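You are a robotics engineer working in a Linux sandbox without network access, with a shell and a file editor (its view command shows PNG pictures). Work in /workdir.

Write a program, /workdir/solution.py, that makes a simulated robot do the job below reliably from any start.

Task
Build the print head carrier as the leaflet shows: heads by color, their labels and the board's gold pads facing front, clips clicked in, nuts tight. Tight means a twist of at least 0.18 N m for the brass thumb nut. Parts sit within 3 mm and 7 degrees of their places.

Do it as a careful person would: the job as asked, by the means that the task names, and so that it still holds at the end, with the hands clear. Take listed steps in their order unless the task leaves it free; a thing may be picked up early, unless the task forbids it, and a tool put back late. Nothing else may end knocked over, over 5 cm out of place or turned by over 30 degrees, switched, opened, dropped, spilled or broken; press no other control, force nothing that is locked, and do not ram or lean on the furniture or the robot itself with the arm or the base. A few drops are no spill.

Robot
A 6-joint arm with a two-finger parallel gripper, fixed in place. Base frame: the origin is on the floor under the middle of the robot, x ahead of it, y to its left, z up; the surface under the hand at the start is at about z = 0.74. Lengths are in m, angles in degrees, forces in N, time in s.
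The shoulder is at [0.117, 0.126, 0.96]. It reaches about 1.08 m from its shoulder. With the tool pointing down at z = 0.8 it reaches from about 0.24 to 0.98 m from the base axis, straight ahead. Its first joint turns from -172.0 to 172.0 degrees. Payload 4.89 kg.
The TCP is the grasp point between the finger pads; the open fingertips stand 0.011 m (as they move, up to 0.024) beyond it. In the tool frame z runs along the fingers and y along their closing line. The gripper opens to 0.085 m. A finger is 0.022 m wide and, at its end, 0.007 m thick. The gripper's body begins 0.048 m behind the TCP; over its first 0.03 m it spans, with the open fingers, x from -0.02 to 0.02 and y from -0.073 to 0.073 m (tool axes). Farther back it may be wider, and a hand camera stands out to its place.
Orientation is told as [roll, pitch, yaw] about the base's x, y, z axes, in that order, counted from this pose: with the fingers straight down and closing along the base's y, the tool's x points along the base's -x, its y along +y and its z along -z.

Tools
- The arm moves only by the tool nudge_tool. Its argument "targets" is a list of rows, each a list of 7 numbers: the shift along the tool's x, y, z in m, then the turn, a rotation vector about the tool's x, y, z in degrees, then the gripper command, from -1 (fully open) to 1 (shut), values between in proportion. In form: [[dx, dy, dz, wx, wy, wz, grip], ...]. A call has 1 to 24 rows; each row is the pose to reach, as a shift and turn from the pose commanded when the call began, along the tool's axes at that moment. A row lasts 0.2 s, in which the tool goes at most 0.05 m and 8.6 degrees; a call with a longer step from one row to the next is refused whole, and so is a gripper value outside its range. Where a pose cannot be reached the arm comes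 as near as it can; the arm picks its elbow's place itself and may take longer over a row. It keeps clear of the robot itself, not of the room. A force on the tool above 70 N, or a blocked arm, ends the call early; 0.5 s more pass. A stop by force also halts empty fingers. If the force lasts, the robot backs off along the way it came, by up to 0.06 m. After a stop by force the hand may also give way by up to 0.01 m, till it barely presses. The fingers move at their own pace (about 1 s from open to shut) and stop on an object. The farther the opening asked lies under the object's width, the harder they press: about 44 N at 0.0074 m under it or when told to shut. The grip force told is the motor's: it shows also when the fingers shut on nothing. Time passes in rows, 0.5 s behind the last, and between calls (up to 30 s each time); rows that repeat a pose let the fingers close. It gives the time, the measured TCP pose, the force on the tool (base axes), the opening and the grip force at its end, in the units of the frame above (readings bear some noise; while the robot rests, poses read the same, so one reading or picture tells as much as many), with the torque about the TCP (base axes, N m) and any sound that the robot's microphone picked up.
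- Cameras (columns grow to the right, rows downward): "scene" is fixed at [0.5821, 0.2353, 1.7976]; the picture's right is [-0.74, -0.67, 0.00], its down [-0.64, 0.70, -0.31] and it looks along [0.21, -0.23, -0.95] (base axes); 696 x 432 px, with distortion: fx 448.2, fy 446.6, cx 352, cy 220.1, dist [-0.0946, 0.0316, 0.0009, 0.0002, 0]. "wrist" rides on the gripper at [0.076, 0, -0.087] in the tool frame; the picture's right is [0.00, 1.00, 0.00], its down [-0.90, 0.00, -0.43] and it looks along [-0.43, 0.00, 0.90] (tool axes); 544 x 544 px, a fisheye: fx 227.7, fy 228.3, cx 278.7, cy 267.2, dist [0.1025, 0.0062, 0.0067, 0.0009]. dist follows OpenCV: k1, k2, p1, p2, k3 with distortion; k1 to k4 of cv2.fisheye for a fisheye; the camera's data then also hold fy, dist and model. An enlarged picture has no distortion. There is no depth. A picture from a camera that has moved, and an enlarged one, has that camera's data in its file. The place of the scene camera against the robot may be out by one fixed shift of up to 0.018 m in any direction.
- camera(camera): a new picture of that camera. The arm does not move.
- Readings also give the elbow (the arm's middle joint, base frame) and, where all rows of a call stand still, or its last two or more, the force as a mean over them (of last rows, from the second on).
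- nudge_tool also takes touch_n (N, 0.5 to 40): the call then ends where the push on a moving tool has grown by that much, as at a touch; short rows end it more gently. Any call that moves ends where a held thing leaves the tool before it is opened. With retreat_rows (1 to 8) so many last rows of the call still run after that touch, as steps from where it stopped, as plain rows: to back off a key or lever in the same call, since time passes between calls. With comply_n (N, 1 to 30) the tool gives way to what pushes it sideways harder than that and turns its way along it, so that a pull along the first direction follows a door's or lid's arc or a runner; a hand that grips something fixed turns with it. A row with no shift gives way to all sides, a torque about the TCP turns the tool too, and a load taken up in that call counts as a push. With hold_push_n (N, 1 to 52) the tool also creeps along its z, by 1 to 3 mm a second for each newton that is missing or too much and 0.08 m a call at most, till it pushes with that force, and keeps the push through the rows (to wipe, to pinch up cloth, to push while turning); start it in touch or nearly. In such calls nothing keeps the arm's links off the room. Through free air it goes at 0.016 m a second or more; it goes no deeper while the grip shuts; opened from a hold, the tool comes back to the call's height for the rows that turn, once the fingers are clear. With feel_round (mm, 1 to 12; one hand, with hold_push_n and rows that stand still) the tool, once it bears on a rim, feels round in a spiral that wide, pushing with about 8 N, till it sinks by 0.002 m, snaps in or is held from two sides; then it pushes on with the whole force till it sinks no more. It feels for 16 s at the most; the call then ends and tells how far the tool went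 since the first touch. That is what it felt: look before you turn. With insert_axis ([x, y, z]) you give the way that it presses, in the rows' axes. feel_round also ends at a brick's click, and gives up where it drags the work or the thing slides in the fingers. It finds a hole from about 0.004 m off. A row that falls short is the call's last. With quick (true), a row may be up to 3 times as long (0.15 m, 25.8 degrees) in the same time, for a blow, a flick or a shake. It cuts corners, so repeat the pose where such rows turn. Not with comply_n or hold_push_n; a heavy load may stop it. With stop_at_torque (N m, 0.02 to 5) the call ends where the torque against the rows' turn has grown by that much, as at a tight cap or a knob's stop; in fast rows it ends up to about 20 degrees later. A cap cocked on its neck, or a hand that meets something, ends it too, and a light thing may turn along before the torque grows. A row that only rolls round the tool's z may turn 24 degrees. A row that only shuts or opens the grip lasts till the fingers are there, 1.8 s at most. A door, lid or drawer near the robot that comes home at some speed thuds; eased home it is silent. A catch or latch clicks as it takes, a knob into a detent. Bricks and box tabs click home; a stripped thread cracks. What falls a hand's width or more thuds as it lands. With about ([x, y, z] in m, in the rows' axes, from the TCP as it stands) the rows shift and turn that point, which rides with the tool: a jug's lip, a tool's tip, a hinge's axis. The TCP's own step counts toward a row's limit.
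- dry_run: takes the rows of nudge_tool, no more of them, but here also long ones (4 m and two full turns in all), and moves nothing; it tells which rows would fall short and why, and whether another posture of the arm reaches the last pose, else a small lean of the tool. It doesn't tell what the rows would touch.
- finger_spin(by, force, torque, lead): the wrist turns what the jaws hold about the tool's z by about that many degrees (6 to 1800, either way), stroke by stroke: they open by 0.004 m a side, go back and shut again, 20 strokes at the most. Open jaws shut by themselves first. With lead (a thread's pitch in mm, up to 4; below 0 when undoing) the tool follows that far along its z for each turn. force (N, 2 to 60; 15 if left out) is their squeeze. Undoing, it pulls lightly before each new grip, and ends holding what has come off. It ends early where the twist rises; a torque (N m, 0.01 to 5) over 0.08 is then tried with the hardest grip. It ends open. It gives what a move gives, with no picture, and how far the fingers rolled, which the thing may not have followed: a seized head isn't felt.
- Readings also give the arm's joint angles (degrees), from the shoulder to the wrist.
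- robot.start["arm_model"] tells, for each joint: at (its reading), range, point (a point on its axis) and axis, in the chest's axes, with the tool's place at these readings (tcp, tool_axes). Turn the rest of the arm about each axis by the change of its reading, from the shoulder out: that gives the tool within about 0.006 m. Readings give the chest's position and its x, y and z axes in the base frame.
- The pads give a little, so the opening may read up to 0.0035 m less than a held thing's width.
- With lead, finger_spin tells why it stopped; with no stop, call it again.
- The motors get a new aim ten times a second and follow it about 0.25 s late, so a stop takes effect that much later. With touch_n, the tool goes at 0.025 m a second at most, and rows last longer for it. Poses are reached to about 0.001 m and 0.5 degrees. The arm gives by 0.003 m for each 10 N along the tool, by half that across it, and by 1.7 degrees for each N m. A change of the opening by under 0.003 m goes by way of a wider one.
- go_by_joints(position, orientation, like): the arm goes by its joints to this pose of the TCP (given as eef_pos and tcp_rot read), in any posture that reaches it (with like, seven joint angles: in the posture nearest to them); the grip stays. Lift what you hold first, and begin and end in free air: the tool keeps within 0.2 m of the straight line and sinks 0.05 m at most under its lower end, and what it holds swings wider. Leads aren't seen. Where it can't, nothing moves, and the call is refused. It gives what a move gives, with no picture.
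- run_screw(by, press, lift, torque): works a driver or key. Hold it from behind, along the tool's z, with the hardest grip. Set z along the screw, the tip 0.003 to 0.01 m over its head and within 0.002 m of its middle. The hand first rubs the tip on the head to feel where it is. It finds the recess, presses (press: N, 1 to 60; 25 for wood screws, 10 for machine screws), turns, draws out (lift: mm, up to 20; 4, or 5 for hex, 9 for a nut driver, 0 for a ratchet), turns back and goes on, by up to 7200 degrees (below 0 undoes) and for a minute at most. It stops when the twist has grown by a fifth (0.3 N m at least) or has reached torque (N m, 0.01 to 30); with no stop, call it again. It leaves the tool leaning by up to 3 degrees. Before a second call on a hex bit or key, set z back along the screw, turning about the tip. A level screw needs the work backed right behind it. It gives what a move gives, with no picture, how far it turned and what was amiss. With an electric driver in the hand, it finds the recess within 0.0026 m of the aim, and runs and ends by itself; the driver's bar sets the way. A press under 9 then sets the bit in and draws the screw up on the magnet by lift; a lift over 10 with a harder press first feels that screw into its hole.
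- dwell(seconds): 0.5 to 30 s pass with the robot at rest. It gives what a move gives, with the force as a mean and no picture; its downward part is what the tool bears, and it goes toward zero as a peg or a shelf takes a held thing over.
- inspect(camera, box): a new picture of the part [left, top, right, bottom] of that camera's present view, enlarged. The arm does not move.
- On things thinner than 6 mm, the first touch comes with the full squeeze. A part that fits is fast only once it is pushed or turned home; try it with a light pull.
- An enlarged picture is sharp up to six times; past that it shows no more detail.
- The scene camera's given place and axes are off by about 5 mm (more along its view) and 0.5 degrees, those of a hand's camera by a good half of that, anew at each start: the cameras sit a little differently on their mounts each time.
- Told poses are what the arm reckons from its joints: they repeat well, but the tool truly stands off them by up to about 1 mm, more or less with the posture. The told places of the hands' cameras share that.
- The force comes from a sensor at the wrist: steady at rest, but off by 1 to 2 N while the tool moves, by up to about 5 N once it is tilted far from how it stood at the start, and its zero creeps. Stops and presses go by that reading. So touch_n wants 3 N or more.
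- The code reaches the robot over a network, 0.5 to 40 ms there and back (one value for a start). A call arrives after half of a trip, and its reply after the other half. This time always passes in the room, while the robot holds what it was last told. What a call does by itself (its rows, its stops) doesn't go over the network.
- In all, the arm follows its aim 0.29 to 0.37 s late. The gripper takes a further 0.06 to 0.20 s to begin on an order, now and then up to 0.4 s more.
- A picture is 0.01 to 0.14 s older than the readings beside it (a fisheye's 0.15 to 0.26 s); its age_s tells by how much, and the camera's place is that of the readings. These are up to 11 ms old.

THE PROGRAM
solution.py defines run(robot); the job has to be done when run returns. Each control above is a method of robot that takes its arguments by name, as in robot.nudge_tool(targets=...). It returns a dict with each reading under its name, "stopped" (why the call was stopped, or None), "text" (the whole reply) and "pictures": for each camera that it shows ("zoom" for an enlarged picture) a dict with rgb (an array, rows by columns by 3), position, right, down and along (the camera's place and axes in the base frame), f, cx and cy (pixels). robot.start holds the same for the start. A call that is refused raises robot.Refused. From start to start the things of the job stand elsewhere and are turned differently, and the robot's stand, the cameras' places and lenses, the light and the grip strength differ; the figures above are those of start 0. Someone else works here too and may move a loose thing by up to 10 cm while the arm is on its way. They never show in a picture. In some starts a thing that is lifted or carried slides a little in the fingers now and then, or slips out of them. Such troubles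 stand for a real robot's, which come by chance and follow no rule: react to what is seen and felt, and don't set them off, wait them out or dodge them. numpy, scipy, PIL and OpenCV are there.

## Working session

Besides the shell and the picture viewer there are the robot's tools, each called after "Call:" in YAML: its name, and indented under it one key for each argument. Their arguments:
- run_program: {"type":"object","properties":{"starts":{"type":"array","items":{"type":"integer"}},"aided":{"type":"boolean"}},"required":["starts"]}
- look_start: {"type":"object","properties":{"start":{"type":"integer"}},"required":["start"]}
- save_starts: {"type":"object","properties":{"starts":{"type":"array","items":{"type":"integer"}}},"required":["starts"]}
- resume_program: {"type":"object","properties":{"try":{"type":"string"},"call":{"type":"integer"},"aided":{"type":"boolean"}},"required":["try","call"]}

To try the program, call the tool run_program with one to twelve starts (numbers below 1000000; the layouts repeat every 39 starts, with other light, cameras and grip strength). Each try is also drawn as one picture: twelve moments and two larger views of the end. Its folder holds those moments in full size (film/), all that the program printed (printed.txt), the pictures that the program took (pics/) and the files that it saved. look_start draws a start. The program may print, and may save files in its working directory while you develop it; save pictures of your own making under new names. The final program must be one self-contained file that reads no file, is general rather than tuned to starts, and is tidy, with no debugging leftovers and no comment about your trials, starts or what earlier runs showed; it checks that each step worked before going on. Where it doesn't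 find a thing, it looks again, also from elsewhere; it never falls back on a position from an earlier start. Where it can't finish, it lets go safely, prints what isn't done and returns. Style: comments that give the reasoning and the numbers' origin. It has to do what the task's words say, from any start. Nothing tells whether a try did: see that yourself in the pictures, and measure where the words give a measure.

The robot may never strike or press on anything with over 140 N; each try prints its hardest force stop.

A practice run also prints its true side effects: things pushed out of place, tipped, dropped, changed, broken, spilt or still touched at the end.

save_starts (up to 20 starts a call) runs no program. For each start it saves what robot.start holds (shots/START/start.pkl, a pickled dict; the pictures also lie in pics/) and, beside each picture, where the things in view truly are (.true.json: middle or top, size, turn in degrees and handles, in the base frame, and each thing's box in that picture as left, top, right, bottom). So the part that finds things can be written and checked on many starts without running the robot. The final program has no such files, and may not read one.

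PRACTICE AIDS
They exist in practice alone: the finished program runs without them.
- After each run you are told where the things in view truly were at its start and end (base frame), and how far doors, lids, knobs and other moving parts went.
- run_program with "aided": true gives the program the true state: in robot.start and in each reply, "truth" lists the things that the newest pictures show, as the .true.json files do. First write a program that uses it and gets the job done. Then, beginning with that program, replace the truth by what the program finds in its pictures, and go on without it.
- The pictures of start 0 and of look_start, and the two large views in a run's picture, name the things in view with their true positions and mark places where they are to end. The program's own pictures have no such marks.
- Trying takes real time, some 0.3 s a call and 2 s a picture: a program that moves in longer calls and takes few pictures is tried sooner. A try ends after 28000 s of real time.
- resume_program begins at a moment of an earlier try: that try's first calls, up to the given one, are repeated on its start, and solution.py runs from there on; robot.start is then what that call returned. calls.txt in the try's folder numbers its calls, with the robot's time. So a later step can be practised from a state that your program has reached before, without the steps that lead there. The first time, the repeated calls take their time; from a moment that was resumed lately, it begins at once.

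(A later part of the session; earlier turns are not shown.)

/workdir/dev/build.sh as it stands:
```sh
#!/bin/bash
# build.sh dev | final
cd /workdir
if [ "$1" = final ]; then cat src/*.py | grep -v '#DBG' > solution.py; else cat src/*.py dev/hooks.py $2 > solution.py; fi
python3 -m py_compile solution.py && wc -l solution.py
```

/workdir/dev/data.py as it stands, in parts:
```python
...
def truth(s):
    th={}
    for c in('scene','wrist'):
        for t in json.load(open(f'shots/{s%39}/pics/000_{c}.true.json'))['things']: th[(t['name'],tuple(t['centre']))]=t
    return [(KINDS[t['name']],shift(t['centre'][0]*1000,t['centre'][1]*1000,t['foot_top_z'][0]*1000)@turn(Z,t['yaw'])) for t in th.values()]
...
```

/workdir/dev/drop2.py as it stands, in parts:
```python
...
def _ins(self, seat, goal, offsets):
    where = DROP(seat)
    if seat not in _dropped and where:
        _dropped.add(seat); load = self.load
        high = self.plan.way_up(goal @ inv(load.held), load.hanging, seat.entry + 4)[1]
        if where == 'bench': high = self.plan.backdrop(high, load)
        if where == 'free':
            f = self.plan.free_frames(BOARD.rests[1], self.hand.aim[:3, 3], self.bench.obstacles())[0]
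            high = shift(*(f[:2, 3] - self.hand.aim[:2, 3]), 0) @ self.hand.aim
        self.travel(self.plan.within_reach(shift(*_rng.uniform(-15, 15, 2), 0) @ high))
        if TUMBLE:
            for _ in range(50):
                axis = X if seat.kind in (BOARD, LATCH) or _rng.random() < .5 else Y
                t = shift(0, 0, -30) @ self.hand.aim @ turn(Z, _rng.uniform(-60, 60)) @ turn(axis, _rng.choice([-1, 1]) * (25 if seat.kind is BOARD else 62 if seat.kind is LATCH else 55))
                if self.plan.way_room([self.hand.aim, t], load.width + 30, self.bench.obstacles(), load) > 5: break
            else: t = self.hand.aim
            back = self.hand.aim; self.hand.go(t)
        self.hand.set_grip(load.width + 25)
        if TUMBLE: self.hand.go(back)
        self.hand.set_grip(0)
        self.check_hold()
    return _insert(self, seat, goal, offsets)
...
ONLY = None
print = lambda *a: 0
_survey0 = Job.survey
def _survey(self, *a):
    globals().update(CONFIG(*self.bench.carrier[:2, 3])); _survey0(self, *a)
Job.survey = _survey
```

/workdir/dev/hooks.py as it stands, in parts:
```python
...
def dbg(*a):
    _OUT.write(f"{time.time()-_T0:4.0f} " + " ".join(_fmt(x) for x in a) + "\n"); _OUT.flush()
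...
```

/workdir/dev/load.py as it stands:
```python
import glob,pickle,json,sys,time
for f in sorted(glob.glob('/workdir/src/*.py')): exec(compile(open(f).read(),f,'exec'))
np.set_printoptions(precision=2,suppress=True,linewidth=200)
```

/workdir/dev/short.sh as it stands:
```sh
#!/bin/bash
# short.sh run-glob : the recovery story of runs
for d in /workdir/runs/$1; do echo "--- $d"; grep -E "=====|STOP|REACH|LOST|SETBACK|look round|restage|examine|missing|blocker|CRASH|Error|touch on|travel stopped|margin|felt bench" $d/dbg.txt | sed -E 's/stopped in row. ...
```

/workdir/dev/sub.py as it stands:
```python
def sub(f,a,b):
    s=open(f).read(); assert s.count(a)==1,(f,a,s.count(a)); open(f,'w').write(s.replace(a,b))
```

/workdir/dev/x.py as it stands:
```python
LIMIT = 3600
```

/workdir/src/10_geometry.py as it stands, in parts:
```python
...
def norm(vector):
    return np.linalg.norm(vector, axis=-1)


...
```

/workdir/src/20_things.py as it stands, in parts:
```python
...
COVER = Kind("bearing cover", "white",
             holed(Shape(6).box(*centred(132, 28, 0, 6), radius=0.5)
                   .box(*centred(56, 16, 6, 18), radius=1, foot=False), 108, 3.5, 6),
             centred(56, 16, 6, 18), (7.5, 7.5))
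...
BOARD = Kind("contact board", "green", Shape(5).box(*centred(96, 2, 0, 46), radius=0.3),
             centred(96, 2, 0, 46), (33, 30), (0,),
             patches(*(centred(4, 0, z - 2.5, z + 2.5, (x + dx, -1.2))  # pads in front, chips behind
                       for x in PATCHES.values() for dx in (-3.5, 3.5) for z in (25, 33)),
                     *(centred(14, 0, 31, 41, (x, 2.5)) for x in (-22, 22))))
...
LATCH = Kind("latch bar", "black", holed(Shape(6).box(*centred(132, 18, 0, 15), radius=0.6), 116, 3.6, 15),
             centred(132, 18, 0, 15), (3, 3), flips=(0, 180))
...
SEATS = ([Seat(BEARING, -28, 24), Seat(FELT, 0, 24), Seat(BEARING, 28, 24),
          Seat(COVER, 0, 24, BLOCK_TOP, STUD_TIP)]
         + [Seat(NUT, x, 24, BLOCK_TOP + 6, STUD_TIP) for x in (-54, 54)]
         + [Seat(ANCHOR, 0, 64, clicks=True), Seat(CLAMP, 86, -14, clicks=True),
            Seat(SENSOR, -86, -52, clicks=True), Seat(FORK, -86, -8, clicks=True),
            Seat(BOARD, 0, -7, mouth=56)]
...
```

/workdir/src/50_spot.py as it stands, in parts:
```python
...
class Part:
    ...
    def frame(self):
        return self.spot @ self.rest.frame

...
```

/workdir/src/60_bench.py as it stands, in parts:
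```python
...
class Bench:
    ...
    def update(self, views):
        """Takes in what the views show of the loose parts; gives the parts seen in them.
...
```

Call:
run_program:
  starts: [47,48]
  aided: true

```text
start 47: the program ran to its end; ended at 1182 s after 432 calls; force stops 0; side effects: none; picture: runs/030_start47/film.png
truly, at the start (base frame, m): rod bearing middle [0.682, 0.354, 0.75], turned 178.0 degrees; rod bearing middle [0.86, 0.447, 0.75], turned 149.0 degrees; oil felt middle [0.678, 0.173, 0.75], turned 130.0 degrees; bearing cover middle [0.852, 0.33, 0.749], turned -167.0 degrees; contact board middle [0.955, 0.426, 0.769], turned -72.0 degrees; brass thumb nut middle [0.813, 0.565, 0.748], turned 64.0 degrees; brass thumb nut middle [0.788, 0.405, 0.748], turned -102.0 degrees; encoder fork middle [0.607, 0.127, 0.753], turned 95.0 degrees; line sensor middle [0.801, -0.223, 0.754], turned 176.0 degrees; cable clamp middle [0.862, -0.083, 0.752], turned 177.0 degrees; belt anchor middle [0.973, 0.074, 0.751], turned 124.0 degrees; black print head middle [0.737, -0.005, 0.772], turned -80.0 degrees; cyan print head middle [0.808, -0.077, 0.772], turned -88.0 degrees; magenta print head middle [0.792, -0.138, 0.772], turned -127.0 degrees; yellow print head middle [0.728, -0.136, 0.772], turned -127.0 degrees; latch bar middle [0.63, -0.016, 0.747], turned -28.0 degrees
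truly, at the end (base frame, m): rod bearing middle [0.833, 0.193, 0.774], turned 90.0 degrees; rod bearing middle [0.833, 0.137, 0.774], turned -90.0 degrees; oil felt middle [0.833, 0.165, 0.774], turned 89.0 degrees; bearing cover middle [0.834, 0.164, 0.793], turned -90.0 degrees; contact board middle [0.802, 0.165, 0.787], turned -90.0 degrees; brass thumb nut middle [0.833, 0.111, 0.798], turned 84.0 degrees; brass thumb nut middle [0.833, 0.219, 0.798], turned 162.0 degrees; encoder fork middle [0.801, 0.251, 0.778], turned 90.0 degrees; line sensor middle [0.757, 0.251, 0.778], turned 180.0 degrees; cable clamp middle [0.795, 0.079, 0.776], turned 90.0 degrees; belt anchor middle [0.873, 0.165, 0.775], turned 89.0 degrees; black print head middle [0.775, 0.201, 0.796], turned -90.0 degrees; cyan print head middle [0.775, 0.177, 0.796], turned -90.0 degrees; magenta print head middle [0.775, 0.153, 0.796], turned -90.0 degrees; yellow print head middle [0.775, 0.129, 0.796], turned -90.0 degrees; latch bar middle [0.775, 0.165, 0.836], turned -90.0 degrees
Trying again: the fingers missed the rod bearing.

start 48: the program ran to its end; ended at 1152 s after 405 calls; force stops 0; side effects: none; picture: runs/030_start48/film.png
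truly, at the start (base frame, m): rod bearing middle [0.986, 0.323, 0.75], turned -170.0 degrees; rod bearing middle [0.967, 0.158, 0.75], turned -111.0 degrees; oil felt middle [1.031, 0.414, 0.75], turned 108.0 degrees; bearing cover middle [0.609, 0.176, 0.749], turned 169.0 degrees; contact board middle [0.839, 0.344, 0.769], turned -64.0 degrees; brass thumb nut middle [0.656, 0.381, 0.748], turned -81.0 degrees; brass thumb nut middle [0.774, 0.456, 0.748], turned -83.0 degrees; encoder fork middle [0.849, 0.244, 0.753], turned -156.0 degrees; line sensor middle [0.743, 0.073, 0.754], turned 156.0 degrees; cable clamp middle [0.958, -0.218, 0.752], turned -21.0 degrees; belt anchor middle [0.979, 0.043, 0.751], turned -137.0 degrees; black print head middle [0.798, -0.079, 0.772], turned 25.0 degrees; cyan print head middle [0.908, -0.12, 0.772], turned -98.0 degrees; magenta print head middle [0.766, -0.208, 0.772], turned -106.0 degrees; yellow print head middle [0.822, -0.295, 0.772], turned -104.0 degrees; latch bar middle [0.609, -0.046, 0.747], turned 139.0 degrees
truly, at the end (base frame, m): bearing cover middle [0.883, 0.064, 0.793], turned -90.0 degrees; contact board middle [0.852, 0.065, 0.787], turned -90.0 degrees; brass thumb nut middle [0.883, 0.119, 0.798], turned 114.0 degrees; brass thumb nut middle [0.883, 0.011, 0.798], turned -130.0 degrees; encoder fork middle [0.851, 0.151, 0.778], turned -90.0 degrees; line sensor middle [0.807, 0.151, 0.778], turned 90.0 degrees; cable clamp middle [0.845, -0.021, 0.776], turned 90.0 degrees; belt anchor middle [0.923, 0.065, 0.775], turned -90.0 degrees; black print head middle [0.825, 0.101, 0.797], turned -90.0 degrees; cyan print head middle [0.825, 0.077, 0.796], turned -91.0 degrees; magenta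 print head middle [0.825, 0.053, 0.796], turned -90.0 degrees; yellow print head middle [0.825, 0.029, 0.796], turned -90.0 degrees; latch bar middle [0.825, 0.065, 0.836], turned -90.0 degrees; slotted block middle [0.839, 0.344, 0.749], turned -64.0 degrees
```

```bash
cd /workdir; dev/short.sh '030*' 40
```

```text
--- /workdir/runs/030_start47
 156 ===== rod bearing 135.20
 160 examine rod bearing [[0.80 0 [-0.14 -0.92 0. 1.02 0. ]]]
 173 SETBACK the fingers missed the rod bearing
 179 examine rod bearing []
 190 examine rod bearing [[0.93 0 [ 0.03 -0.31 0. -0.45 0. ]]]
 191 restage 10.08 34.00 [699.96 494.73 740. ] 0 0 [-0.64 0. -0.77]
 227 examine rod bearing [[0.85 0 [ -0.15 -0.57 0. 179.97 0. ]]]
 568 ===== brass thumb nut 498.20
 573 examine brass thumb nut [[0.91 0 [ 0.11 -0.57 0. -14. 0. ]]]
 574 restage 3.79 39.60 [734.88 459.65 740. ] 0 0 [-0.17 0. -0.98]
 615 examine brass thumb nut [[0.76 0 [ -0.04 -0.72 0. 165.99 0. ]]]
 872 margin 0.00 the twist at the wrist rose to the torque asked for
1450  pic 101 done
--- /workdir/runs/030_start48
 128 ===== oil felt 111.40
 134 examine oil felt [[0.71 0 [ 0.07 1.36 0. -0.42 0. ]]]
 135 restage 12.96 28.00 [714.94 291.01 740. ] 0 0 [-0.64 0. -0.77]
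 176 examine oil felt [[0.82 0 [ 0.41 1.23 0. -0.56 0. ]]]
 592 ===== brass thumb nut 504.10
 596 examine brass thumb nut [[0.90 0 [ -0.19 2.03 0. -140.66 0. ]]]
 855 STOP 182 the twist at the wrist rose to the torque asked for [0.88 0.01 0.83] [-0.10 -0.10 -0.60]
 874 margin 1.00 the twist at the wrist rose to the torque asked for
1451  pic 96 done
```

View /workdir/runs/030_start47/film.png

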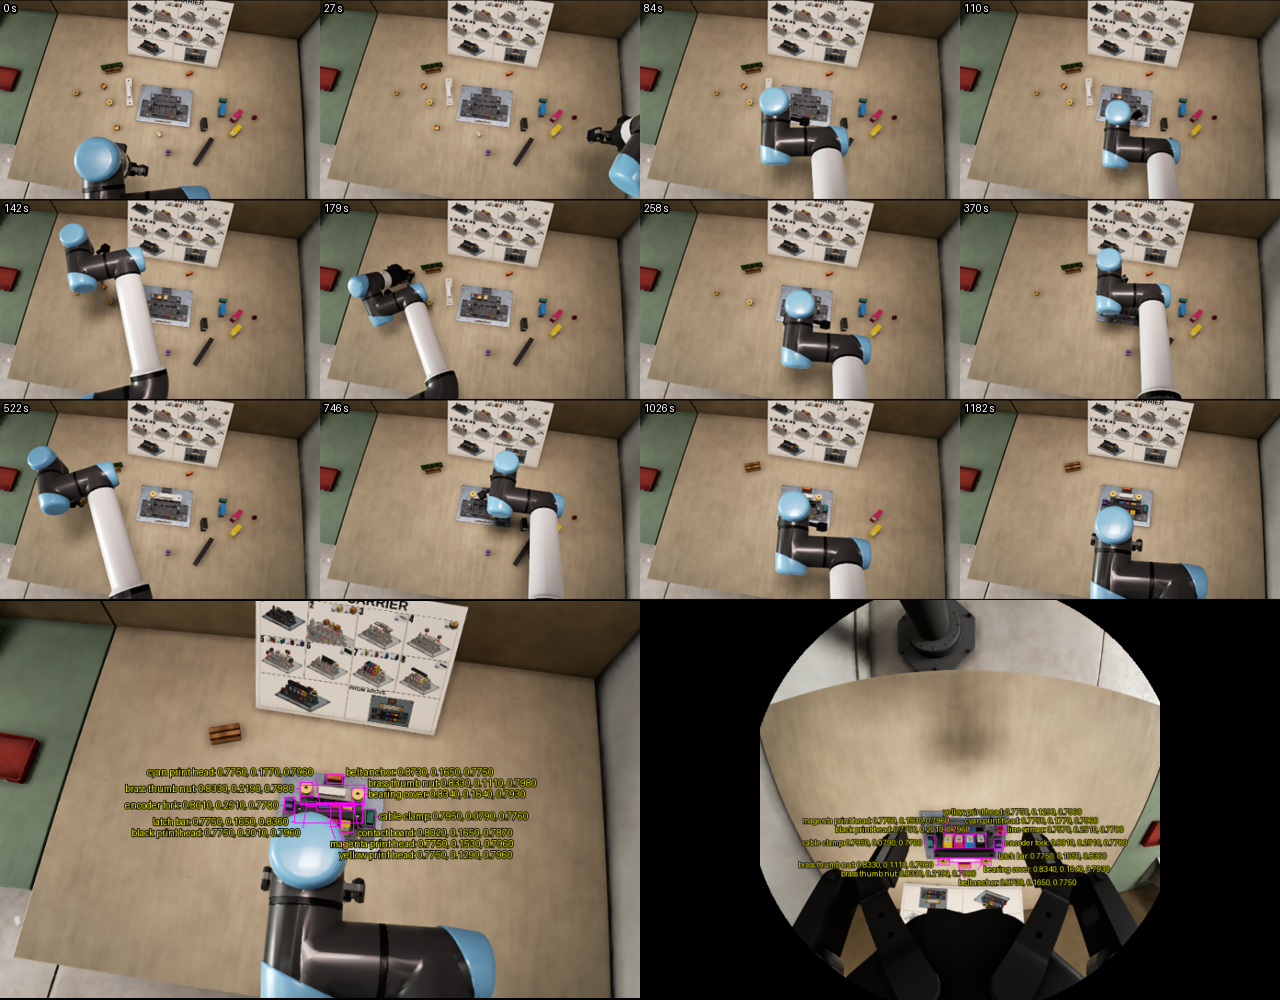

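```bash
cd /workdir; cat dev/data.py | head -40; python3 - <<'E'
import pickle
print(pickle.load(open('dev/carriers.pkl','rb')).keys() if hasattr(pickle.load(open('dev/carriers.pkl','rb')),'keys') else 0)
E
ls shots | tr '\n' ' '; ls runs/030_start47
```

```text
exec(open('dev/load.py').read())
KINDS={s.kind.name:s.kind for s in SEATS}
def mkview(l,E=np.eye(4)):
    t=l['told'];v=View(dict(rgb=l['rgb'],f=l['f'],cx=l['c'][0],cy=l['c'][1],right=t[:3,0],down=t[:3,1],along=t[:3,2],position=t[:3,3]/1000),l['tool'],l.get('opening',85));v.camera=v.told@E;return v
def truth(s):
    th={}
    for c in('scene','wrist'):
        for t in json.load(open(f'shots/{s%39}/pics/000_{c}.true.json'))['things']: th[(t['name'],tuple(t['centre']))]=t
    return [(KINDS[t['name']],shift(t['centre'][0]*1000,t['centre'][1]*1000,t['foot_top_z'][0]*1000)@turn(Z,t['yaw'])) for t in th.values()]
def draw(view,shape,frame,col=(0,255,0),im=None):
    if im is None: im=(255*(view.rgb/255.)**0.7).astype(np.uint8)[...,::-1].copy()
    e,o=shape.seen_from(moved(inv(frame),view.eye))
    for a,b in view.project(moved(frame,e)):
        cv2.line(im,tuple(int(x) for x in np.clip(a,-999,2000)*8),tuple(int(x) for x in np.clip(b,-999,2000)*8),col,1,cv2.LINE_AA,3)
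    return im
def sheet(ims,n,size=None,name='dev/m.png'):
    if size: ims=[cv2.resize(i,(size,size),interpolation=cv2.INTER_AREA) for i in ims]
    ims=list(ims)
    while len(ims)%n: ims.append(ims[0]*0)
    cv2.imwrite(name,np.vstack([np.hstack(ims[k:k+n]) for k in range(0,len(ims),n)]))
dict_keys([0, 1, 2, 3, 4, 5, 6, 7, 8, 9, 10, 11, 12, 13, 14, 15, 16, 17, 18, 19])
0 1 10 11 12 13 14 15 16 17 18 19 2 3 4 5 6 7 8 9 calls.txt
dbg.txt
film
film.png
pics
printed.txt
solution.py
views.pkl
```

```bash
cd /workdir; cat > dev/keys.py <<'E'
exec(open('dev/data.py').read())
out={}
for s in range(20):
    out[s]=[[round(v) for v in F[:2,3]] for k,F in truth(s) if k in (BOARD,COVER,LATCH)]
print("LAYOUTS =",out)
E
python3 dev/keys.py > dev/layouts.txt; cat dev/layouts.txt | cut -c1-300
python3 - <<'E'
exec(open('/workdir/dev/sub.py').read())
f='/workdir/dev/drop2.py'
sub(f,"axis = X if seat.kind in (BOARD, LATCH) or","axis = X if seat.kind in (BOARD, LATCH, COVER) or")
sub(f,"62 if seat.kind is LATCH else 55","62 if seat.kind in (LATCH, COVER) else 55")
sub(f,"""    globals().update(CONFIG(*self.bench.carrier[:2, 3])); _survey0(self, *a)
""","""    first = not self.bench.parts and not self.bench.fitted and not hasattr(self, "layout")
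    _survey0(self, *a)
    if first:
        mine = np.array([p.frame[:2, 3] for p in self.bench.parts if p.kind in (BOARD, COVER, LATCH)])
        self.layout = min(LAYOUTS, key=lambda s: sum(norm(mine - q).min() for q in LAYOUTS[s]))
        dbg("layout", self.layout); globals().update(CONFIG[self.layout])
""")
E
(cat dev/drop2.py dev/layouts.txt; cat <<'E'
LIMIT = 2400
def C(only, where, tumble=False, skip=()): return dict(ONLY=only, TUMBLE=tumble, DROP=lambda seat: None if SEATS.index(seat) in skip else where)
CONFIG = {0: C([3, 15], 'free', True), 1: C([3, 15], 'free', True), 2: C([3, 15], 'bench', True),
          19: C([10], 'free', True), 5: C([10], 'bench'), 7: C([10], 'seat'),
          3: C([6, 7, 8, 9], 'seat'), 4: C([6, 7, 8, 9], 'seat'),
          6: C([10, 11, 12], 'seat', skip=[10]), 8: C([10, 11, 12, 13, 14], 'seat', skip=[10, 11, 12]),
          9: C([11, 12, 13, 14, 15], 'seat', skip=[11, 12, 13, 14]), 10: C([0, 1, 2, 3], 'seat', skip=[0, 1, 2])}
E
) > dev/x.py; dev/build.sh dev dev/x.py
```

```text
LAYOUTS = {0: [[907, 350], [929, 220], [976, -196]], 1: [[635, 314], [833, 337], [882, -49]], 2: [[589, 345], [853, 283], [634, 124]], 3: [[642, 231], [839, 229], [953, -16]], 4: [[613, 237], [909, 304], [1023, -238]], 5: [[537, -27], [821, 288], [593, -372]], 6: [[749, 290], [905, 287], [712, -370]
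2063 solution.py
```

Call:
run_program:
  starts: [78,79,80,97,83,85,81,82,84,86,87,88]
  aided: true

```text
start 78: the program ran to its end; ended at 1360 s after 586 calls; force stops 0; side effects: none; picture: runs/031_start78/film.png
truly, at the start (base frame, m): rod bearing middle [0.614, 0.067, 0.75], turned 133.0 degrees; rod bearing middle [0.722, -0.026, 0.75], turned -28.0 degrees; oil felt middle [0.852, 0.18, 0.75], turned 103.0 degrees; bearing cover middle [0.907, 0.35, 0.749], turned 169.0 degrees; contact board middle [0.929, 0.22, 0.769], turned -107.0 degrees; brass thumb nut middle [0.739, 0.305, 0.748], turned -83.0 degrees; brass thumb nut middle [0.766, 0.203, 0.748], turned -76.0 degrees; encoder fork middle [1.027, -0.016, 0.753], turned 119.0 degrees; line sensor middle [0.969, -0.096, 0.754], turned -160.0 degrees; cable clamp middle [0.626, -0.335, 0.752], turned -62.0 degrees; belt anchor middle [0.849, -0.241, 0.751], turned 118.0 degrees; black print head middle [0.667, -0.139, 0.772], turned -155.0 degrees; cyan print head middle [0.858, -0.29, 0.772], turned -91.0 degrees; magenta print head middle [0.682, -0.303, 0.772], turned -90.0 degrees; yellow print head middle [0.892, -0.398, 0.772], turned -126.0 degrees; latch bar middle [0.976, -0.196, 0.747], turned -141.0 degrees
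truly, at the end (base frame, m): rod bearing middle [0.614, 0.067, 0.75], turned 133.0 degrees; rod bearing middle [0.722, -0.026, 0.75], turned -28.0 degrees; oil felt middle [0.852, 0.18, 0.75], turned 103.0 degrees; bearing cover middle [0.883, -0.035, 0.793], turned -90.0 degrees; contact board middle [0.929, 0.22, 0.769], turned -107.0 degrees; brass thumb nut middle [0.739, 0.305, 0.748], turned -83.0 degrees; brass thumb nut middle [0.766, 0.203, 0.748], turned -76.0 degrees; encoder fork middle [1.027, -0.016, 0.753], turned 119.0 degrees; line sensor middle [0.969, -0.096, 0.754], turned -160.0 degrees; cable clamp middle [0.626, -0.335, 0.752], turned -62.0 degrees; belt anchor middle [0.849, -0.241, 0.751], turned 118.0 degrees; black print head middle [0.667, -0.139, 0.772], turned -155.0 degrees; cyan print head middle [0.858, -0.29, 0.772], turned -91.0 degrees; magenta print head middle [0.682, -0.303, 0.772], turned -90.0 degrees; yellow print head middle [0.892, -0.398, 0.772], turned -126.0 degrees; latch bar middle [0.609, 0.225, 0.747], turned 90.0 degrees

start 79: the program ran to its end; ended at 1230 s after 550 calls; force stops 0; side effects: none; picture: runs/031_start79/film.png
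truly, at the start (base frame, m): rod bearing middle [0.661, 0.113, 0.75], turned -130.0 degrees; rod bearing middle [0.617, 0.119, 0.75], turned -171.0 degrees; oil felt middle [0.782, 0.528, 0.75], turned -118.0 degrees; bearing cover middle [0.635, 0.314, 0.749], turned -161.0 degrees; contact board middle [0.833, 0.337, 0.769], turned -66.0 degrees; brass thumb nut middle [0.732, 0.408, 0.748], turned -81.0 degrees; brass thumb nut middle [0.891, 0.512, 0.748], turned -118.0 degrees; encoder fork middle [0.968, -0.228, 0.753], turned -107.0 degrees; line sensor middle [0.703, 0.09, 0.754], turned 135.0 degrees; cable clamp middle [0.57, 0.103, 0.752], turned -173.0 degrees; belt anchor middle [0.716, -0.302, 0.751], turned 60.0 degrees; black print head middle [0.849, -0.107, 0.772], turned -66.0 degrees; cyan print head middle [0.701, -0.076, 0.772], turned 99.0 degrees; magenta print head middle [0.799, -0.167, 0.772], turned -132.0 degrees; yellow print head middle [0.676, -0.192, 0.772], turned -131.0 degrees; latch bar middle [0.882, -0.049, 0.747], turned -174.0 degrees
truly, at the end (base frame, m): rod bearing middle [0.661, 0.113, 0.75], turned -130.0 degrees; rod bearing middle [0.617, 0.119, 0.75], turned -171.0 degrees; oil felt middle [0.782, 0.528, 0.75], turned -118.0 degrees; bearing cover middle [0.833, 0.115, 0.793], turned 90.0 degrees; contact board middle [0.833, 0.337, 0.769], turned -66.0 degrees; brass thumb nut middle [0.732, 0.408, 0.748], turned -81.0 degrees; brass thumb nut middle [0.891, 0.512, 0.748], turned -118.0 degrees; encoder fork middle [0.968, -0.228, 0.753], turned -107.0 degrees; line sensor middle [0.703, 0.09, 0.754], turned 135.0 degrees; cable clamp middle [0.57, 0.103, 0.752], turned -173.0 degrees; belt anchor middle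 [0.716, -0.302, 0.751], turned 60.0 degrees; black print head middle [0.849, -0.107, 0.772], turned -66.0 degrees; cyan print head middle [0.701, -0.076, 0.772], turned 99.0 degrees; magenta print head middle [0.799, -0.167, 0.772], turned -132.0 degrees; yellow print head middle [0.676, -0.192, 0.772], turned -131.0 degrees; latch bar middle [0.559, 0.27, 0.747], turned 90.0 degrees

start 80: the program ran to its end; ended at 819 s after 254 calls; force stops 0; side effects: none; picture: runs/031_start80/film.png
truly, at the start (base frame, m): rod bearing middle [0.959, -0.084, 0.75], turned -17.0 degrees; rod bearing middle [0.97, 0.304, 0.75], turned 44.0 degrees; oil felt middle [0.936, 0.367, 0.75], turned -120.0 degrees; bearing cover middle [0.589, 0.345, 0.749], turned 113.0 degrees; contact board middle [0.853, 0.283, 0.769], turned -90.0 degrees; brass thumb nut middle [0.85, 0.401, 0.748], turned -53.0 degrees; brass thumb nut middle [0.788, 0.433, 0.748], turned -74.0 degrees; encoder fork middle [0.677, -0.076, 0.753], turned -139.0 degrees; line sensor middle [0.75, -0.367, 0.754], turned 105.0 degrees; cable clamp middle [0.916, -0.076, 0.752], turned 118.0 degrees; belt anchor middle [0.607, -0.164, 0.751], turned 140.0 degrees; black print head middle [0.738, -0.103, 0.772], turned -80.0 degrees; cyan print head middle [0.769, -0.197, 0.772], turned -68.0 degrees; magenta print head middle [0.849, -0.129, 0.772], turned 96.0 degrees; yellow print head middle [0.749, -0.259, 0.772], turned -88.0 degrees; latch bar middle [0.634, 0.124, 0.747], turned -152.0 degrees
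truly, at the end (base frame, m): rod bearing middle [0.959, -0.084, 0.75], turned -17.0 degrees; rod bearing middle [0.97, 0.304, 0.75], turned 44.0 degrees; oil felt middle [0.936, 0.367, 0.75], turned -120.0 degrees; bearing cover middle [0.631, 0.074, 0.759], turned -63.0 degrees; contact board middle [0.853, 0.283, 0.769], turned -90.0 degrees; brass thumb nut middle [0.85, 0.401, 0.748], turned -53.0 degrees; brass thumb nut middle [0.788, 0.433, 0.748], turned -74.0 degrees; encoder fork middle [0.677, -0.076, 0.753], turned -139.0 degrees; line sensor middle [0.75, -0.367, 0.754], turned 105.0 degrees; cable clamp middle [0.916, -0.076, 0.752], turned 118.0 degrees; belt anchor middle [0.607, -0.164, 0.751], turned 140.0 degrees; black print head middle [0.738, -0.103, 0.772], turned -80.0 degrees; cyan print head middle [0.769, -0.197, 0.772], turned -68.0 degrees; magenta print head middle [0.849, -0.129, 0.772], turned 96.0 degrees; yellow print head middle [0.749, -0.259, 0.772], turned -88.0 degrees; latch bar middle [0.634, 0.124, 0.747], turned -153.0 degrees

start 97: the program ran to its end; ended at 198 s after 91 calls; force stops 0; side effects: none; picture: runs/031_start97/film.png
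truly, at the start (base frame, m): rod bearing middle [0.85, 0.177, 0.75], turned -49.0 degrees; rod bearing middle [0.492, 0.187, 0.75], turned 83.0 degrees; oil felt middle [0.588, 0.129, 0.75], turned 24.0 degrees; bearing cover middle [0.659, 0.211, 0.749], turned 6.0 degrees; contact board middle [0.725, 0.321, 0.769], turned -72.0 degrees; brass thumb nut middle [0.632, 0.305, 0.748], turned -45.0 degrees; brass thumb nut middle [0.8, 0.334, 0.748], turned -53.0 degrees; encoder fork middle [0.748, -0.104, 0.753], turned 175.0 degrees; line sensor middle [0.768, -0.204, 0.754], turned 1.0 degrees; cable clamp middle [0.87, 0.127, 0.752], turned -38.0 degrees; belt anchor middle [0.802, -0.153, 0.751], turned 32.0 degrees; black print head middle [0.581, -0.063, 0.772], turned -112.0 degrees; cyan print head middle [0.673, -0.107, 0.772], turned -180.0 degrees; magenta print head middle [0.57, -0.224, 0.772], turned -166.0 degrees; yellow print head middle [0.691, -0.156, 0.772], turned -92.0 degrees; latch bar middle [0.715, -0.289, 0.747], turned 57.0 degrees
truly, at the end (base frame, m): rod bearing middle [0.85, 0.177, 0.75], turned -49.0 degrees; rod bearing middle [0.492, 0.187, 0.75], turned 83.0 degrees; oil felt middle [0.588, 0.129, 0.75], turned 24.0 degrees; bearing cover middle [0.659, 0.211, 0.749], turned 6.0 degrees; contact board middle [0.702, 0.065, 0.787], turned -90.0 degrees; brass thumb nut middle [0.632, 0.305, 0.748], turned -45.0 degrees; brass thumb nut middle [0.8, 0.334, 0.748], turned -53.0 degrees; encoder fork middle [0.748, -0.104, 0.753], turned 175.0 degrees; line sensor middle [0.768, -0.204, 0.754], turned 1.0 degrees; cable clamp middle [0.87, 0.127, 0.752], turned -38.0 degrees; belt anchor middle [0.802, -0.153, 0.751],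 turned 32.0 degrees; black print head middle [0.581, -0.063, 0.772], turned -112.0 degrees; cyan print head middle [0.673, -0.107, 0.772], turned -180.0 degrees; magenta print head middle [0.57, -0.224, 0.772], turned -166.0 degrees; yellow print head middle [0.691, -0.156, 0.772], turned -92.0 degrees; latch bar middle [0.715, -0.289, 0.747], turned 57.0 degrees

start 83: the program ran to its end; ended at 157 s after 74 calls; force stops 0; side effects: none; picture: runs/031_start83/film.png
truly, at the start (base frame, m): rod bearing middle [0.552, 0.303, 0.75], turned 7.0 degrees; rod bearing middle [0.469, 0.181, 0.75], turned 2.0 degrees; oil felt middle [0.476, 0.073, 0.75], turned 114.0 degrees; bearing cover middle [0.537, -0.027, 0.749], turned -94.0 degrees; contact board middle [0.821, 0.288, 0.769], turned -54.0 degrees; brass thumb nut middle [0.564, 0.401, 0.748], turned 20.0 degrees; brass thumb nut middle [0.793, 0.407, 0.748], turned -12.0 degrees; encoder fork middle [0.845, -0.104, 0.753], turned -154.0 degrees; line sensor middle [0.745, 0.175, 0.754], turned -47.0 degrees; cable clamp middle [0.784, -0.147, 0.752], turned -160.0 degrees; belt anchor middle [0.818, -0.368, 0.751], turned 14.0 degrees; black print head middle [0.671, -0.155, 0.772], turned -87.0 degrees; cyan print head middle [0.636, -0.205, 0.772], turned -49.0 degrees; magenta print head middle [0.517, -0.213, 0.772], turned -80.0 degrees; yellow print head middle [0.661, -0.279, 0.772], turned -100.0 degrees; latch bar middle [0.593, -0.372, 0.747], turned -130.0 degrees
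truly, at the end (base frame, m): rod bearing middle [0.552, 0.303, 0.75], turned 7.0 degrees; rod bearing middle [0.469, 0.181, 0.75], turned 2.0 degrees; oil felt middle [0.476, 0.073, 0.75], turned 114.0 degrees; bearing cover middle [0.537, -0.027, 0.749], turned -94.0 degrees; contact board middle [0.701, 0.015, 0.787], turned -90.0 degrees; brass thumb nut middle [0.564, 0.401, 0.748], turned 20.0 degrees; brass thumb nut middle [0.793, 0.407, 0.748], turned -12.0 degrees; encoder fork middle [0.845, -0.104, 0.753], turned -154.0 degrees; line sensor middle [0.745, 0.175, 0.754], turned -47.0 degrees; cable clamp middle [0.784, -0.147, 0.752], turned -160.0 degrees; belt anchor middle [0.818, -0.368, 0.751], turned 14.0 degrees; black print head middle [0.671, -0.155, 0.772], turned -87.0 degrees; cyan print head middle [0.636, -0.205, 0.772], turned -49.0 degrees; magenta print head middle [0.517, -0.213, 0.772], turned -80.0 degrees; yellow print head middle [0.661, -0.279, 0.772], turned -100.0 degrees; latch bar middle [0.593, -0.372, 0.747], turned -130.0 degrees

start 85: the program ran to its end; ended at 1109 s after 279 calls; force stops 0; side effects: none; picture: runs/031_start85/film.png
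truly, at the start (base frame, m): rod bearing middle [0.726, 0.364, 0.75], turned -157.0 degrees; rod bearing middle [0.829, 0.11, 0.75], turned -39.0 degrees; oil felt middle [0.585, 0.252, 0.75], turned -139.0 degrees; bearing cover middle [0.681, 0.421, 0.749], turned -1.0 degrees; contact board middle [0.821, 0.408, 0.769], turned -111.0 degrees; brass thumb nut middle [0.739, 0.509, 0.748], turned -101.0 degrees; brass thumb nut middle [0.559, 0.487, 0.748], turned 87.0 degrees; encoder fork middle [0.858, 0.181, 0.753], turned 45.0 degrees; line sensor middle [0.494, -0.18, 0.754], turned 151.0 degrees; cable clamp middle [0.884, -0.109, 0.752], turned 129.0 degrees; belt anchor middle [0.718, 0.012, 0.751], turned -77.0 degrees; black print head middle [0.608, -0.008, 0.772], turned -135.0 degrees; cyan print head middle [0.532, -0.009, 0.772], turned -57.0 degrees; magenta print head middle [0.58, -0.129, 0.772], turned -79.0 degrees; yellow print head middle [0.743, -0.163, 0.772], turned 60.0 degrees; latch bar middle [0.722, -0.054, 0.747], turned -22.0 degrees
truly, at the end (base frame, m): rod bearing middle [0.726, 0.364, 0.75], turned -157.0 degrees; rod bearing middle [0.829, 0.11, 0.75], turned -39.0 degrees; oil felt middle [0.585, 0.252, 0.75], turned -139.0 degrees; bearing cover middle [0.681, 0.421, 0.749], turned -1.0 degrees; contact board middle [0.701, 0.165, 0.787], turned -90.0 degrees; brass thumb nut middle [0.739, 0.509, 0.748], turned -101.0 degrees; brass thumb nut middle [0.559, 0.487, 0.748], turned 87.0 degrees; encoder fork middle [0.858, 0.181, 0.753], turned 45.0 degrees; line sensor middle [0.494, -0.18, 0.754], turned 151.0 degrees; cable clamp middle [0.884, -0.109, 0.752], turned 129.0 degrees; belt anchor middle [0.718,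 0.012, 0.751], turned -77.0 degrees; black print head middle [0.608, -0.008, 0.772], turned -135.0 degrees; cyan print head middle [0.532, -0.009, 0.772], turned -57.0 degrees; magenta print head middle [0.58, -0.129, 0.772], turned -79.0 degrees; yellow print head middle [0.743, -0.163, 0.772], turned 60.0 degrees; latch bar middle [0.722, -0.054, 0.747], turned -22.0 degrees

start 81: the program ran to its end; ended at 1159 s after 250 calls; force stops 0; side effects: none; picture: runs/031_start81/film.png
truly, at the start (base frame, m): rod bearing middle [0.839, 0.35, 0.75], turned -31.0 degrees; rod bearing middle [0.919, 0.428, 0.75], turned -66.0 degrees; oil felt middle [0.702, 0.088, 0.75], turned -159.0 degrees; bearing cover middle [0.642, 0.231, 0.749], turned -93.0 degrees; contact board middle [0.839, 0.229, 0.769], turned -91.0 degrees; brass thumb nut middle [0.698, 0.366, 0.748], turned -88.0 degrees; brass thumb nut middle [0.773, 0.247, 0.748], turned 150.0 degrees; encoder fork middle [0.751, 0.163, 0.753], turned -121.0 degrees; line sensor middle [0.733, -0.128, 0.754], turned 156.0 degrees; cable clamp middle [0.808, -0.385, 0.752], turned 99.0 degrees; belt anchor middle [0.894, -0.266, 0.751], turned -160.0 degrees; black print head middle [0.644, -0.06, 0.772], turned -108.0 degrees; cyan print head middle [0.678, -0.117, 0.772], turned -80.0 degrees; magenta print head middle [0.74, -0.185, 0.772], turned -99.0 degrees; yellow print head middle [0.711, -0.285, 0.772], turned -82.0 degrees; latch bar middle [0.953, -0.016, 0.747], turned 105.0 degrees
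truly, at the end (base frame, m): rod bearing middle [0.839, 0.35, 0.75], turned -31.0 degrees; rod bearing middle [0.919, 0.428, 0.75], turned -66.0 degrees; oil felt middle [0.702, 0.088, 0.75], turned -159.0 degrees; bearing cover middle [0.642, 0.231, 0.749], turned -93.0 degrees; contact board middle [0.839, 0.229, 0.769], turned -91.0 degrees; brass thumb nut middle [0.698, 0.366, 0.748], turned -88.0 degrees; brass thumb nut middle [0.773, 0.247, 0.748], turned 150.0 degrees; encoder fork middle [0.751, 0.163, 0.753], turned -121.0 degrees; line sensor middle [0.733, -0.128, 0.754], turned 156.0 degrees; cable clamp middle [0.806, -0.049, 0.776], turned -106.0 degrees; belt anchor middle [0.873, 0.015, 0.775], turned -90.0 degrees; black print head middle [0.644, -0.06, 0.772], turned -108.0 degrees; cyan print head middle [0.678, -0.117, 0.772], turned -80.0 degrees; magenta print head middle [0.74, -0.185, 0.772], turned -99.0 degrees; yellow print head middle [0.711, -0.285, 0.772], turned -82.0 degrees; latch bar middle [0.953, -0.016, 0.747], turned 105.0 degrees

start 82: the program ran to its end; ended at 923 s after 313 calls; force stops 0; side effects: none; picture: runs/031_start82/film.png
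truly, at the start (base frame, m): rod bearing middle [0.625, 0.493, 0.75], turned 110.0 degrees; rod bearing middle [0.741, 0.303, 0.75], turned 127.0 degrees; oil felt middle [0.8, 0.332, 0.75], turned 13.0 degrees; bearing cover middle [0.613, 0.237, 0.749], turned 73.0 degrees; contact board middle [0.909, 0.305, 0.769], turned -75.0 degrees; brass thumb nut middle [0.842, 0.346, 0.748], turned -76.0 degrees; brass thumb nut middle [0.756, 0.486, 0.748], turned -115.0 degrees; encoder fork middle [0.577, 0.079, 0.753], turned -70.0 degrees; line sensor middle [0.813, -0.044, 0.754], turned -15.0 degrees; cable clamp middle [0.699, -0.335, 0.752], turned -93.0 degrees; belt anchor middle [0.953, -0.068, 0.751], turned 134.0 degrees; black print head middle [0.64, 0.036, 0.772], turned -110.0 degrees; cyan print head middle [0.832, -0.099, 0.772], turned -69.0 degrees; magenta print head middle [0.661, -0.166, 0.772], turned -84.0 degrees; yellow print head middle [0.818, -0.23, 0.772], turned 61.0 degrees; latch bar middle [1.024, -0.237, 0.747], turned -162.0 degrees
truly, at the end (base frame, m): rod bearing middle [0.625, 0.493, 0.75], turned 110.0 degrees; rod bearing middle [0.741, 0.303, 0.75], turned 127.0 degrees; oil felt middle [0.8, 0.332, 0.75], turned 13.0 degrees; bearing cover middle [0.613, 0.237, 0.749], turned 73.0 degrees; contact board middle [0.909, 0.305, 0.769], turned -75.0 degrees; brass thumb nut middle [0.842, 0.346, 0.748], turned -76.0 degrees; brass thumb nut middle [0.756, 0.486, 0.748], turned -115.0 degrees; encoder fork middle [0.801, 0.201, 0.778], turned -90.0 degrees; line sensor middle [0.757, 0.201, 0.778], turned 0.0 degrees; cable clamp middle [0.795, 0.029, 0.776], turned 90.0 degrees; belt anchor middle [0.873, 0.115, 0.775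], turned -90.0 degrees; black print head middle [0.64, 0.036, 0.772], turned -110.0 degrees; cyan print head middle [0.832, -0.099, 0.772], turned -69.0 degrees; magenta print head middle [0.661, -0.166, 0.772], turned -84.0 degrees; yellow print head middle [0.818, -0.23, 0.772], turned 61.0 degrees; latch bar middle [1.024, -0.237, 0.747], turned -162.0 degrees

start 84: the program ran to its end; ended at 1029 s after 286 calls; force stops 0; side effects: none; picture: runs/031_start84/film.png
truly, at the start (base frame, m): rod bearing middle [0.759, -0.077, 0.75], turned -151.0 degrees; rod bearing middle [0.911, 0.415, 0.75], turned -4.0 degrees; oil felt middle [0.579, 0.144, 0.75], turned -8.0 degrees; bearing cover middle [0.749, 0.29, 0.749], turned 98.0 degrees; contact board middle [0.905, 0.287, 0.769], turned -84.0 degrees; brass thumb nut middle [0.667, 0.432, 0.748], turned -104.0 degrees; brass thumb nut middle [0.754, 0.423, 0.748], turned -60.0 degrees; encoder fork middle [0.935, -0.298, 0.753], turned -150.0 degrees; line sensor middle [0.718, -0.286, 0.754], turned 143.0 degrees; cable clamp middle [0.539, 0.064, 0.752], turned -150.0 degrees; belt anchor middle [0.509, -0.11, 0.751], turned -160.0 degrees; black print head middle [0.775, -0.152, 0.772], turned -92.0 degrees; cyan print head middle [0.679, -0.157, 0.772], turned -85.0 degrees; magenta print head middle [0.792, -0.232, 0.772], turned -74.0 degrees; yellow print head middle [0.694, -0.219, 0.772], turned 156.0 degrees; latch bar middle [0.712, -0.37, 0.747], turned -51.0 degrees
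truly, at the end (base frame, m): rod bearing middle [0.759, -0.077, 0.75], turned -151.0 degrees; rod bearing middle [0.911, 0.415, 0.75], turned -4.0 degrees; oil felt middle [0.579, 0.144, 0.75], turned -8.0 degrees; bearing cover middle [0.749, 0.29, 0.749], turned 98.0 degrees; contact board middle [0.752, 0.065, 0.787], turned -90.0 degrees; brass thumb nut middle [0.667, 0.432, 0.748], turned -104.0 degrees; brass thumb nut middle [0.754, 0.423, 0.748], turned -60.0 degrees; line sensor middle [0.718, -0.286, 0.754], turned 143.0 degrees; cable clamp middle [0.539, 0.064, 0.752], turned -150.0 degrees; belt anchor middle [0.509, -0.11, 0.751], turned -160.0 degrees; black print head middle [0.812, 0.08, 0.805], turned -86.0 degrees; cyan print head middle [0.679, -0.157, 0.772], turned -85.0 degrees; magenta print head middle [0.792, -0.232, 0.772], turned -74.0 degrees; yellow print head middle [0.694, -0.219, 0.772], turned 156.0 degrees; latch bar middle [0.712, -0.37, 0.747], turned -51.0 degrees; carrier leaflet middle [0.973, -0.023, 0.873], turned -102.0 degrees

start 86: the program ran to its end; ended at 662 s after 263 calls; force stops 0; side effects: none; picture: runs/031_start86/film.png
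truly, at the start (base frame, m): rod bearing middle [0.682, 0.354, 0.75], turned 178.0 degrees; rod bearing middle [0.86, 0.447, 0.75], turned 149.0 degrees; oil felt middle [0.678, 0.173, 0.75], turned 130.0 degrees; bearing cover middle [0.852, 0.33, 0.749], turned -167.0 degrees; contact board middle [0.955, 0.425, 0.769], turned -72.0 degrees; brass thumb nut middle [0.813, 0.564, 0.748], turned 64.0 degrees; brass thumb nut middle [0.788, 0.405, 0.748], turned -102.0 degrees; encoder fork middle [0.607, 0.127, 0.753], turned 95.0 degrees; line sensor middle [0.801, -0.224, 0.754], turned 176.0 degrees; cable clamp middle [0.862, -0.083, 0.752], turned 177.0 degrees; belt anchor middle [0.973, 0.074, 0.751], turned 124.0 degrees; black print head middle [0.737, -0.005, 0.772], turned -80.0 degrees; cyan print head middle [0.808, -0.078, 0.772], turned -88.0 degrees; magenta print head middle [0.792, -0.138, 0.772], turned -127.0 degrees; yellow print head middle [0.728, -0.136, 0.772], turned -127.0 degrees; latch bar middle [0.63, -0.016, 0.747], turned -28.0 degrees
truly, at the end (base frame, m): rod bearing middle [0.682, 0.354, 0.75], turned 178.0 degrees; rod bearing middle [0.86, 0.447, 0.75], turned 149.0 degrees; oil felt middle [0.678, 0.173, 0.75], turned 130.0 degrees; bearing cover middle [0.852, 0.33, 0.749], turned -167.0 degrees; contact board middle [0.801, 0.165, 0.787], turned -90.0 degrees; brass thumb nut middle [0.813, 0.564, 0.748], turned 64.0 degrees; brass thumb nut middle [0.788, 0.405, 0.748], turned -102.0 degrees; encoder fork middle [0.607, 0.127, 0.753], turned 95.0 degrees; line sensor middle [0.801, -0.224, 0.754], turned 176.0 degrees; cable clamp middle [0.862, -0.083, 0.752], turned 177.0 degrees; belt anchor middle [0.973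, 0.074, 0.751], turned 124.0 degrees; black print head middle [0.775, 0.201, 0.796], turned -90.0 degrees; cyan print head middle [0.775, 0.177, 0.796], turned -90.0 degrees; magenta print head middle [0.775, 0.153, 0.796], turned -90.0 degrees; yellow print head middle [0.775, 0.129, 0.796], turned -90.0 degrees; latch bar middle [0.63, -0.016, 0.747], turned -28.0 degrees

start 87: the program ran to its end; ended at 1233 s after 590 calls; force stops 0; side effects: none; picture: runs/031_start87/film.png
truly, at the start (base frame, m): rod bearing middle [0.986, 0.323, 0.75], turned -170.0 degrees; rod bearing middle [0.967, 0.158, 0.75], turned -111.0 degrees; oil felt middle [1.031, 0.414, 0.75], turned 108.0 degrees; bearing cover middle [0.609, 0.176, 0.749], turned 169.0 degrees; contact board middle [0.839, 0.344, 0.769], turned -64.0 degrees; brass thumb nut middle [0.656, 0.381, 0.748], turned -81.0 degrees; brass thumb nut middle [0.774, 0.456, 0.748], turned -83.0 degrees; encoder fork middle [0.849, 0.244, 0.753], turned -156.0 degrees; line sensor middle [0.743, 0.073, 0.754], turned 156.0 degrees; cable clamp middle [0.958, -0.218, 0.752], turned -21.0 degrees; belt anchor middle [0.979, 0.043, 0.751], turned -137.0 degrees; black print head middle [0.798, -0.079, 0.772], turned 25.0 degrees; cyan print head middle [0.908, -0.12, 0.772], turned -98.0 degrees; magenta print head middle [0.766, -0.208, 0.772], turned -106.0 degrees; yellow print head middle [0.822, -0.295, 0.772], turned -104.0 degrees; latch bar middle [0.609, -0.046, 0.747], turned 139.0 degrees
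truly, at the end (base frame, m):

start 88: the program ran to its end; ended at 458 s after 172 calls; force stops 0; side effects: none; picture: runs/031_start88/film.png
truly, at the start (base frame, m): rod bearing middle [0.604, 0.304, 0.75], turned 70.0 degrees; rod bearing middle [0.618, 0.087, 0.75], turned -84.0 degrees; oil felt middle [0.678, 0.375, 0.75], turned -18.0 degrees; bearing cover middle [0.784, 0.536, 0.749], turned 177.0 degrees; contact board middle [0.848, 0.306, 0.769], turned -117.0 degrees; brass thumb nut middle [0.647, 0.439, 0.748], turned -119.0 degrees; brass thumb nut middle [0.845, 0.484, 0.748], turned -42.0 degrees; encoder fork middle [0.788, -0.046, 0.753], turned -25.0 degrees; line sensor middle [0.737, -0.043, 0.754], turned 16.0 degrees; cable clamp middle [0.719, -0.246, 0.752], turned 106.0 degrees; belt anchor middle [0.773, -0.15, 0.751], turned -104.0 degrees; black print head middle [0.66, 0.023, 0.772], turned -121.0 degrees; cyan print head middle [0.833, -0.135, 0.772], turned 90.0 degrees; magenta print head middle [0.725, -0.101, 0.772], turned -135.0 degrees; yellow print head middle [0.626, -0.251, 0.772], turned -71.0 degrees; latch bar middle [0.868, -0.371, 0.747], turned 56.0 degrees
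truly, at the end (base frame, m): bearing cover middle [0.833, 0.115, 0.793], turned 90.0 degrees; contact board middle [0.848, 0.306, 0.769], turned -117.0 degrees; brass thumb nut middle [0.647, 0.439, 0.748], turned -119.0 degrees; brass thumb nut middle [0.845, 0.484, 0.748], turned -42.0 degrees; encoder fork middle [0.788, -0.046, 0.753], turned -25.0 degrees; line sensor middle [0.737, -0.043, 0.754], turned 16.0 degrees; cable clamp middle [0.719, -0.246, 0.752], turned 106.0 degrees; belt anchor middle [0.773, -0.15, 0.751], turned -104.0 degrees; black print head middle [0.66, 0.023, 0.772], turned -121.0 degrees; cyan print head middle [0.833, -0.135, 0.772], turned 90.0 degrees; magenta print head middle [0.725, -0.101, 0.772], turned -135.0 degrees; yellow print head middle [0.626, -0.251, 0.772], turned -71.0 degrees; latch bar middle [0.868, -0.371, 0.747], turned 56.0 degrees
```

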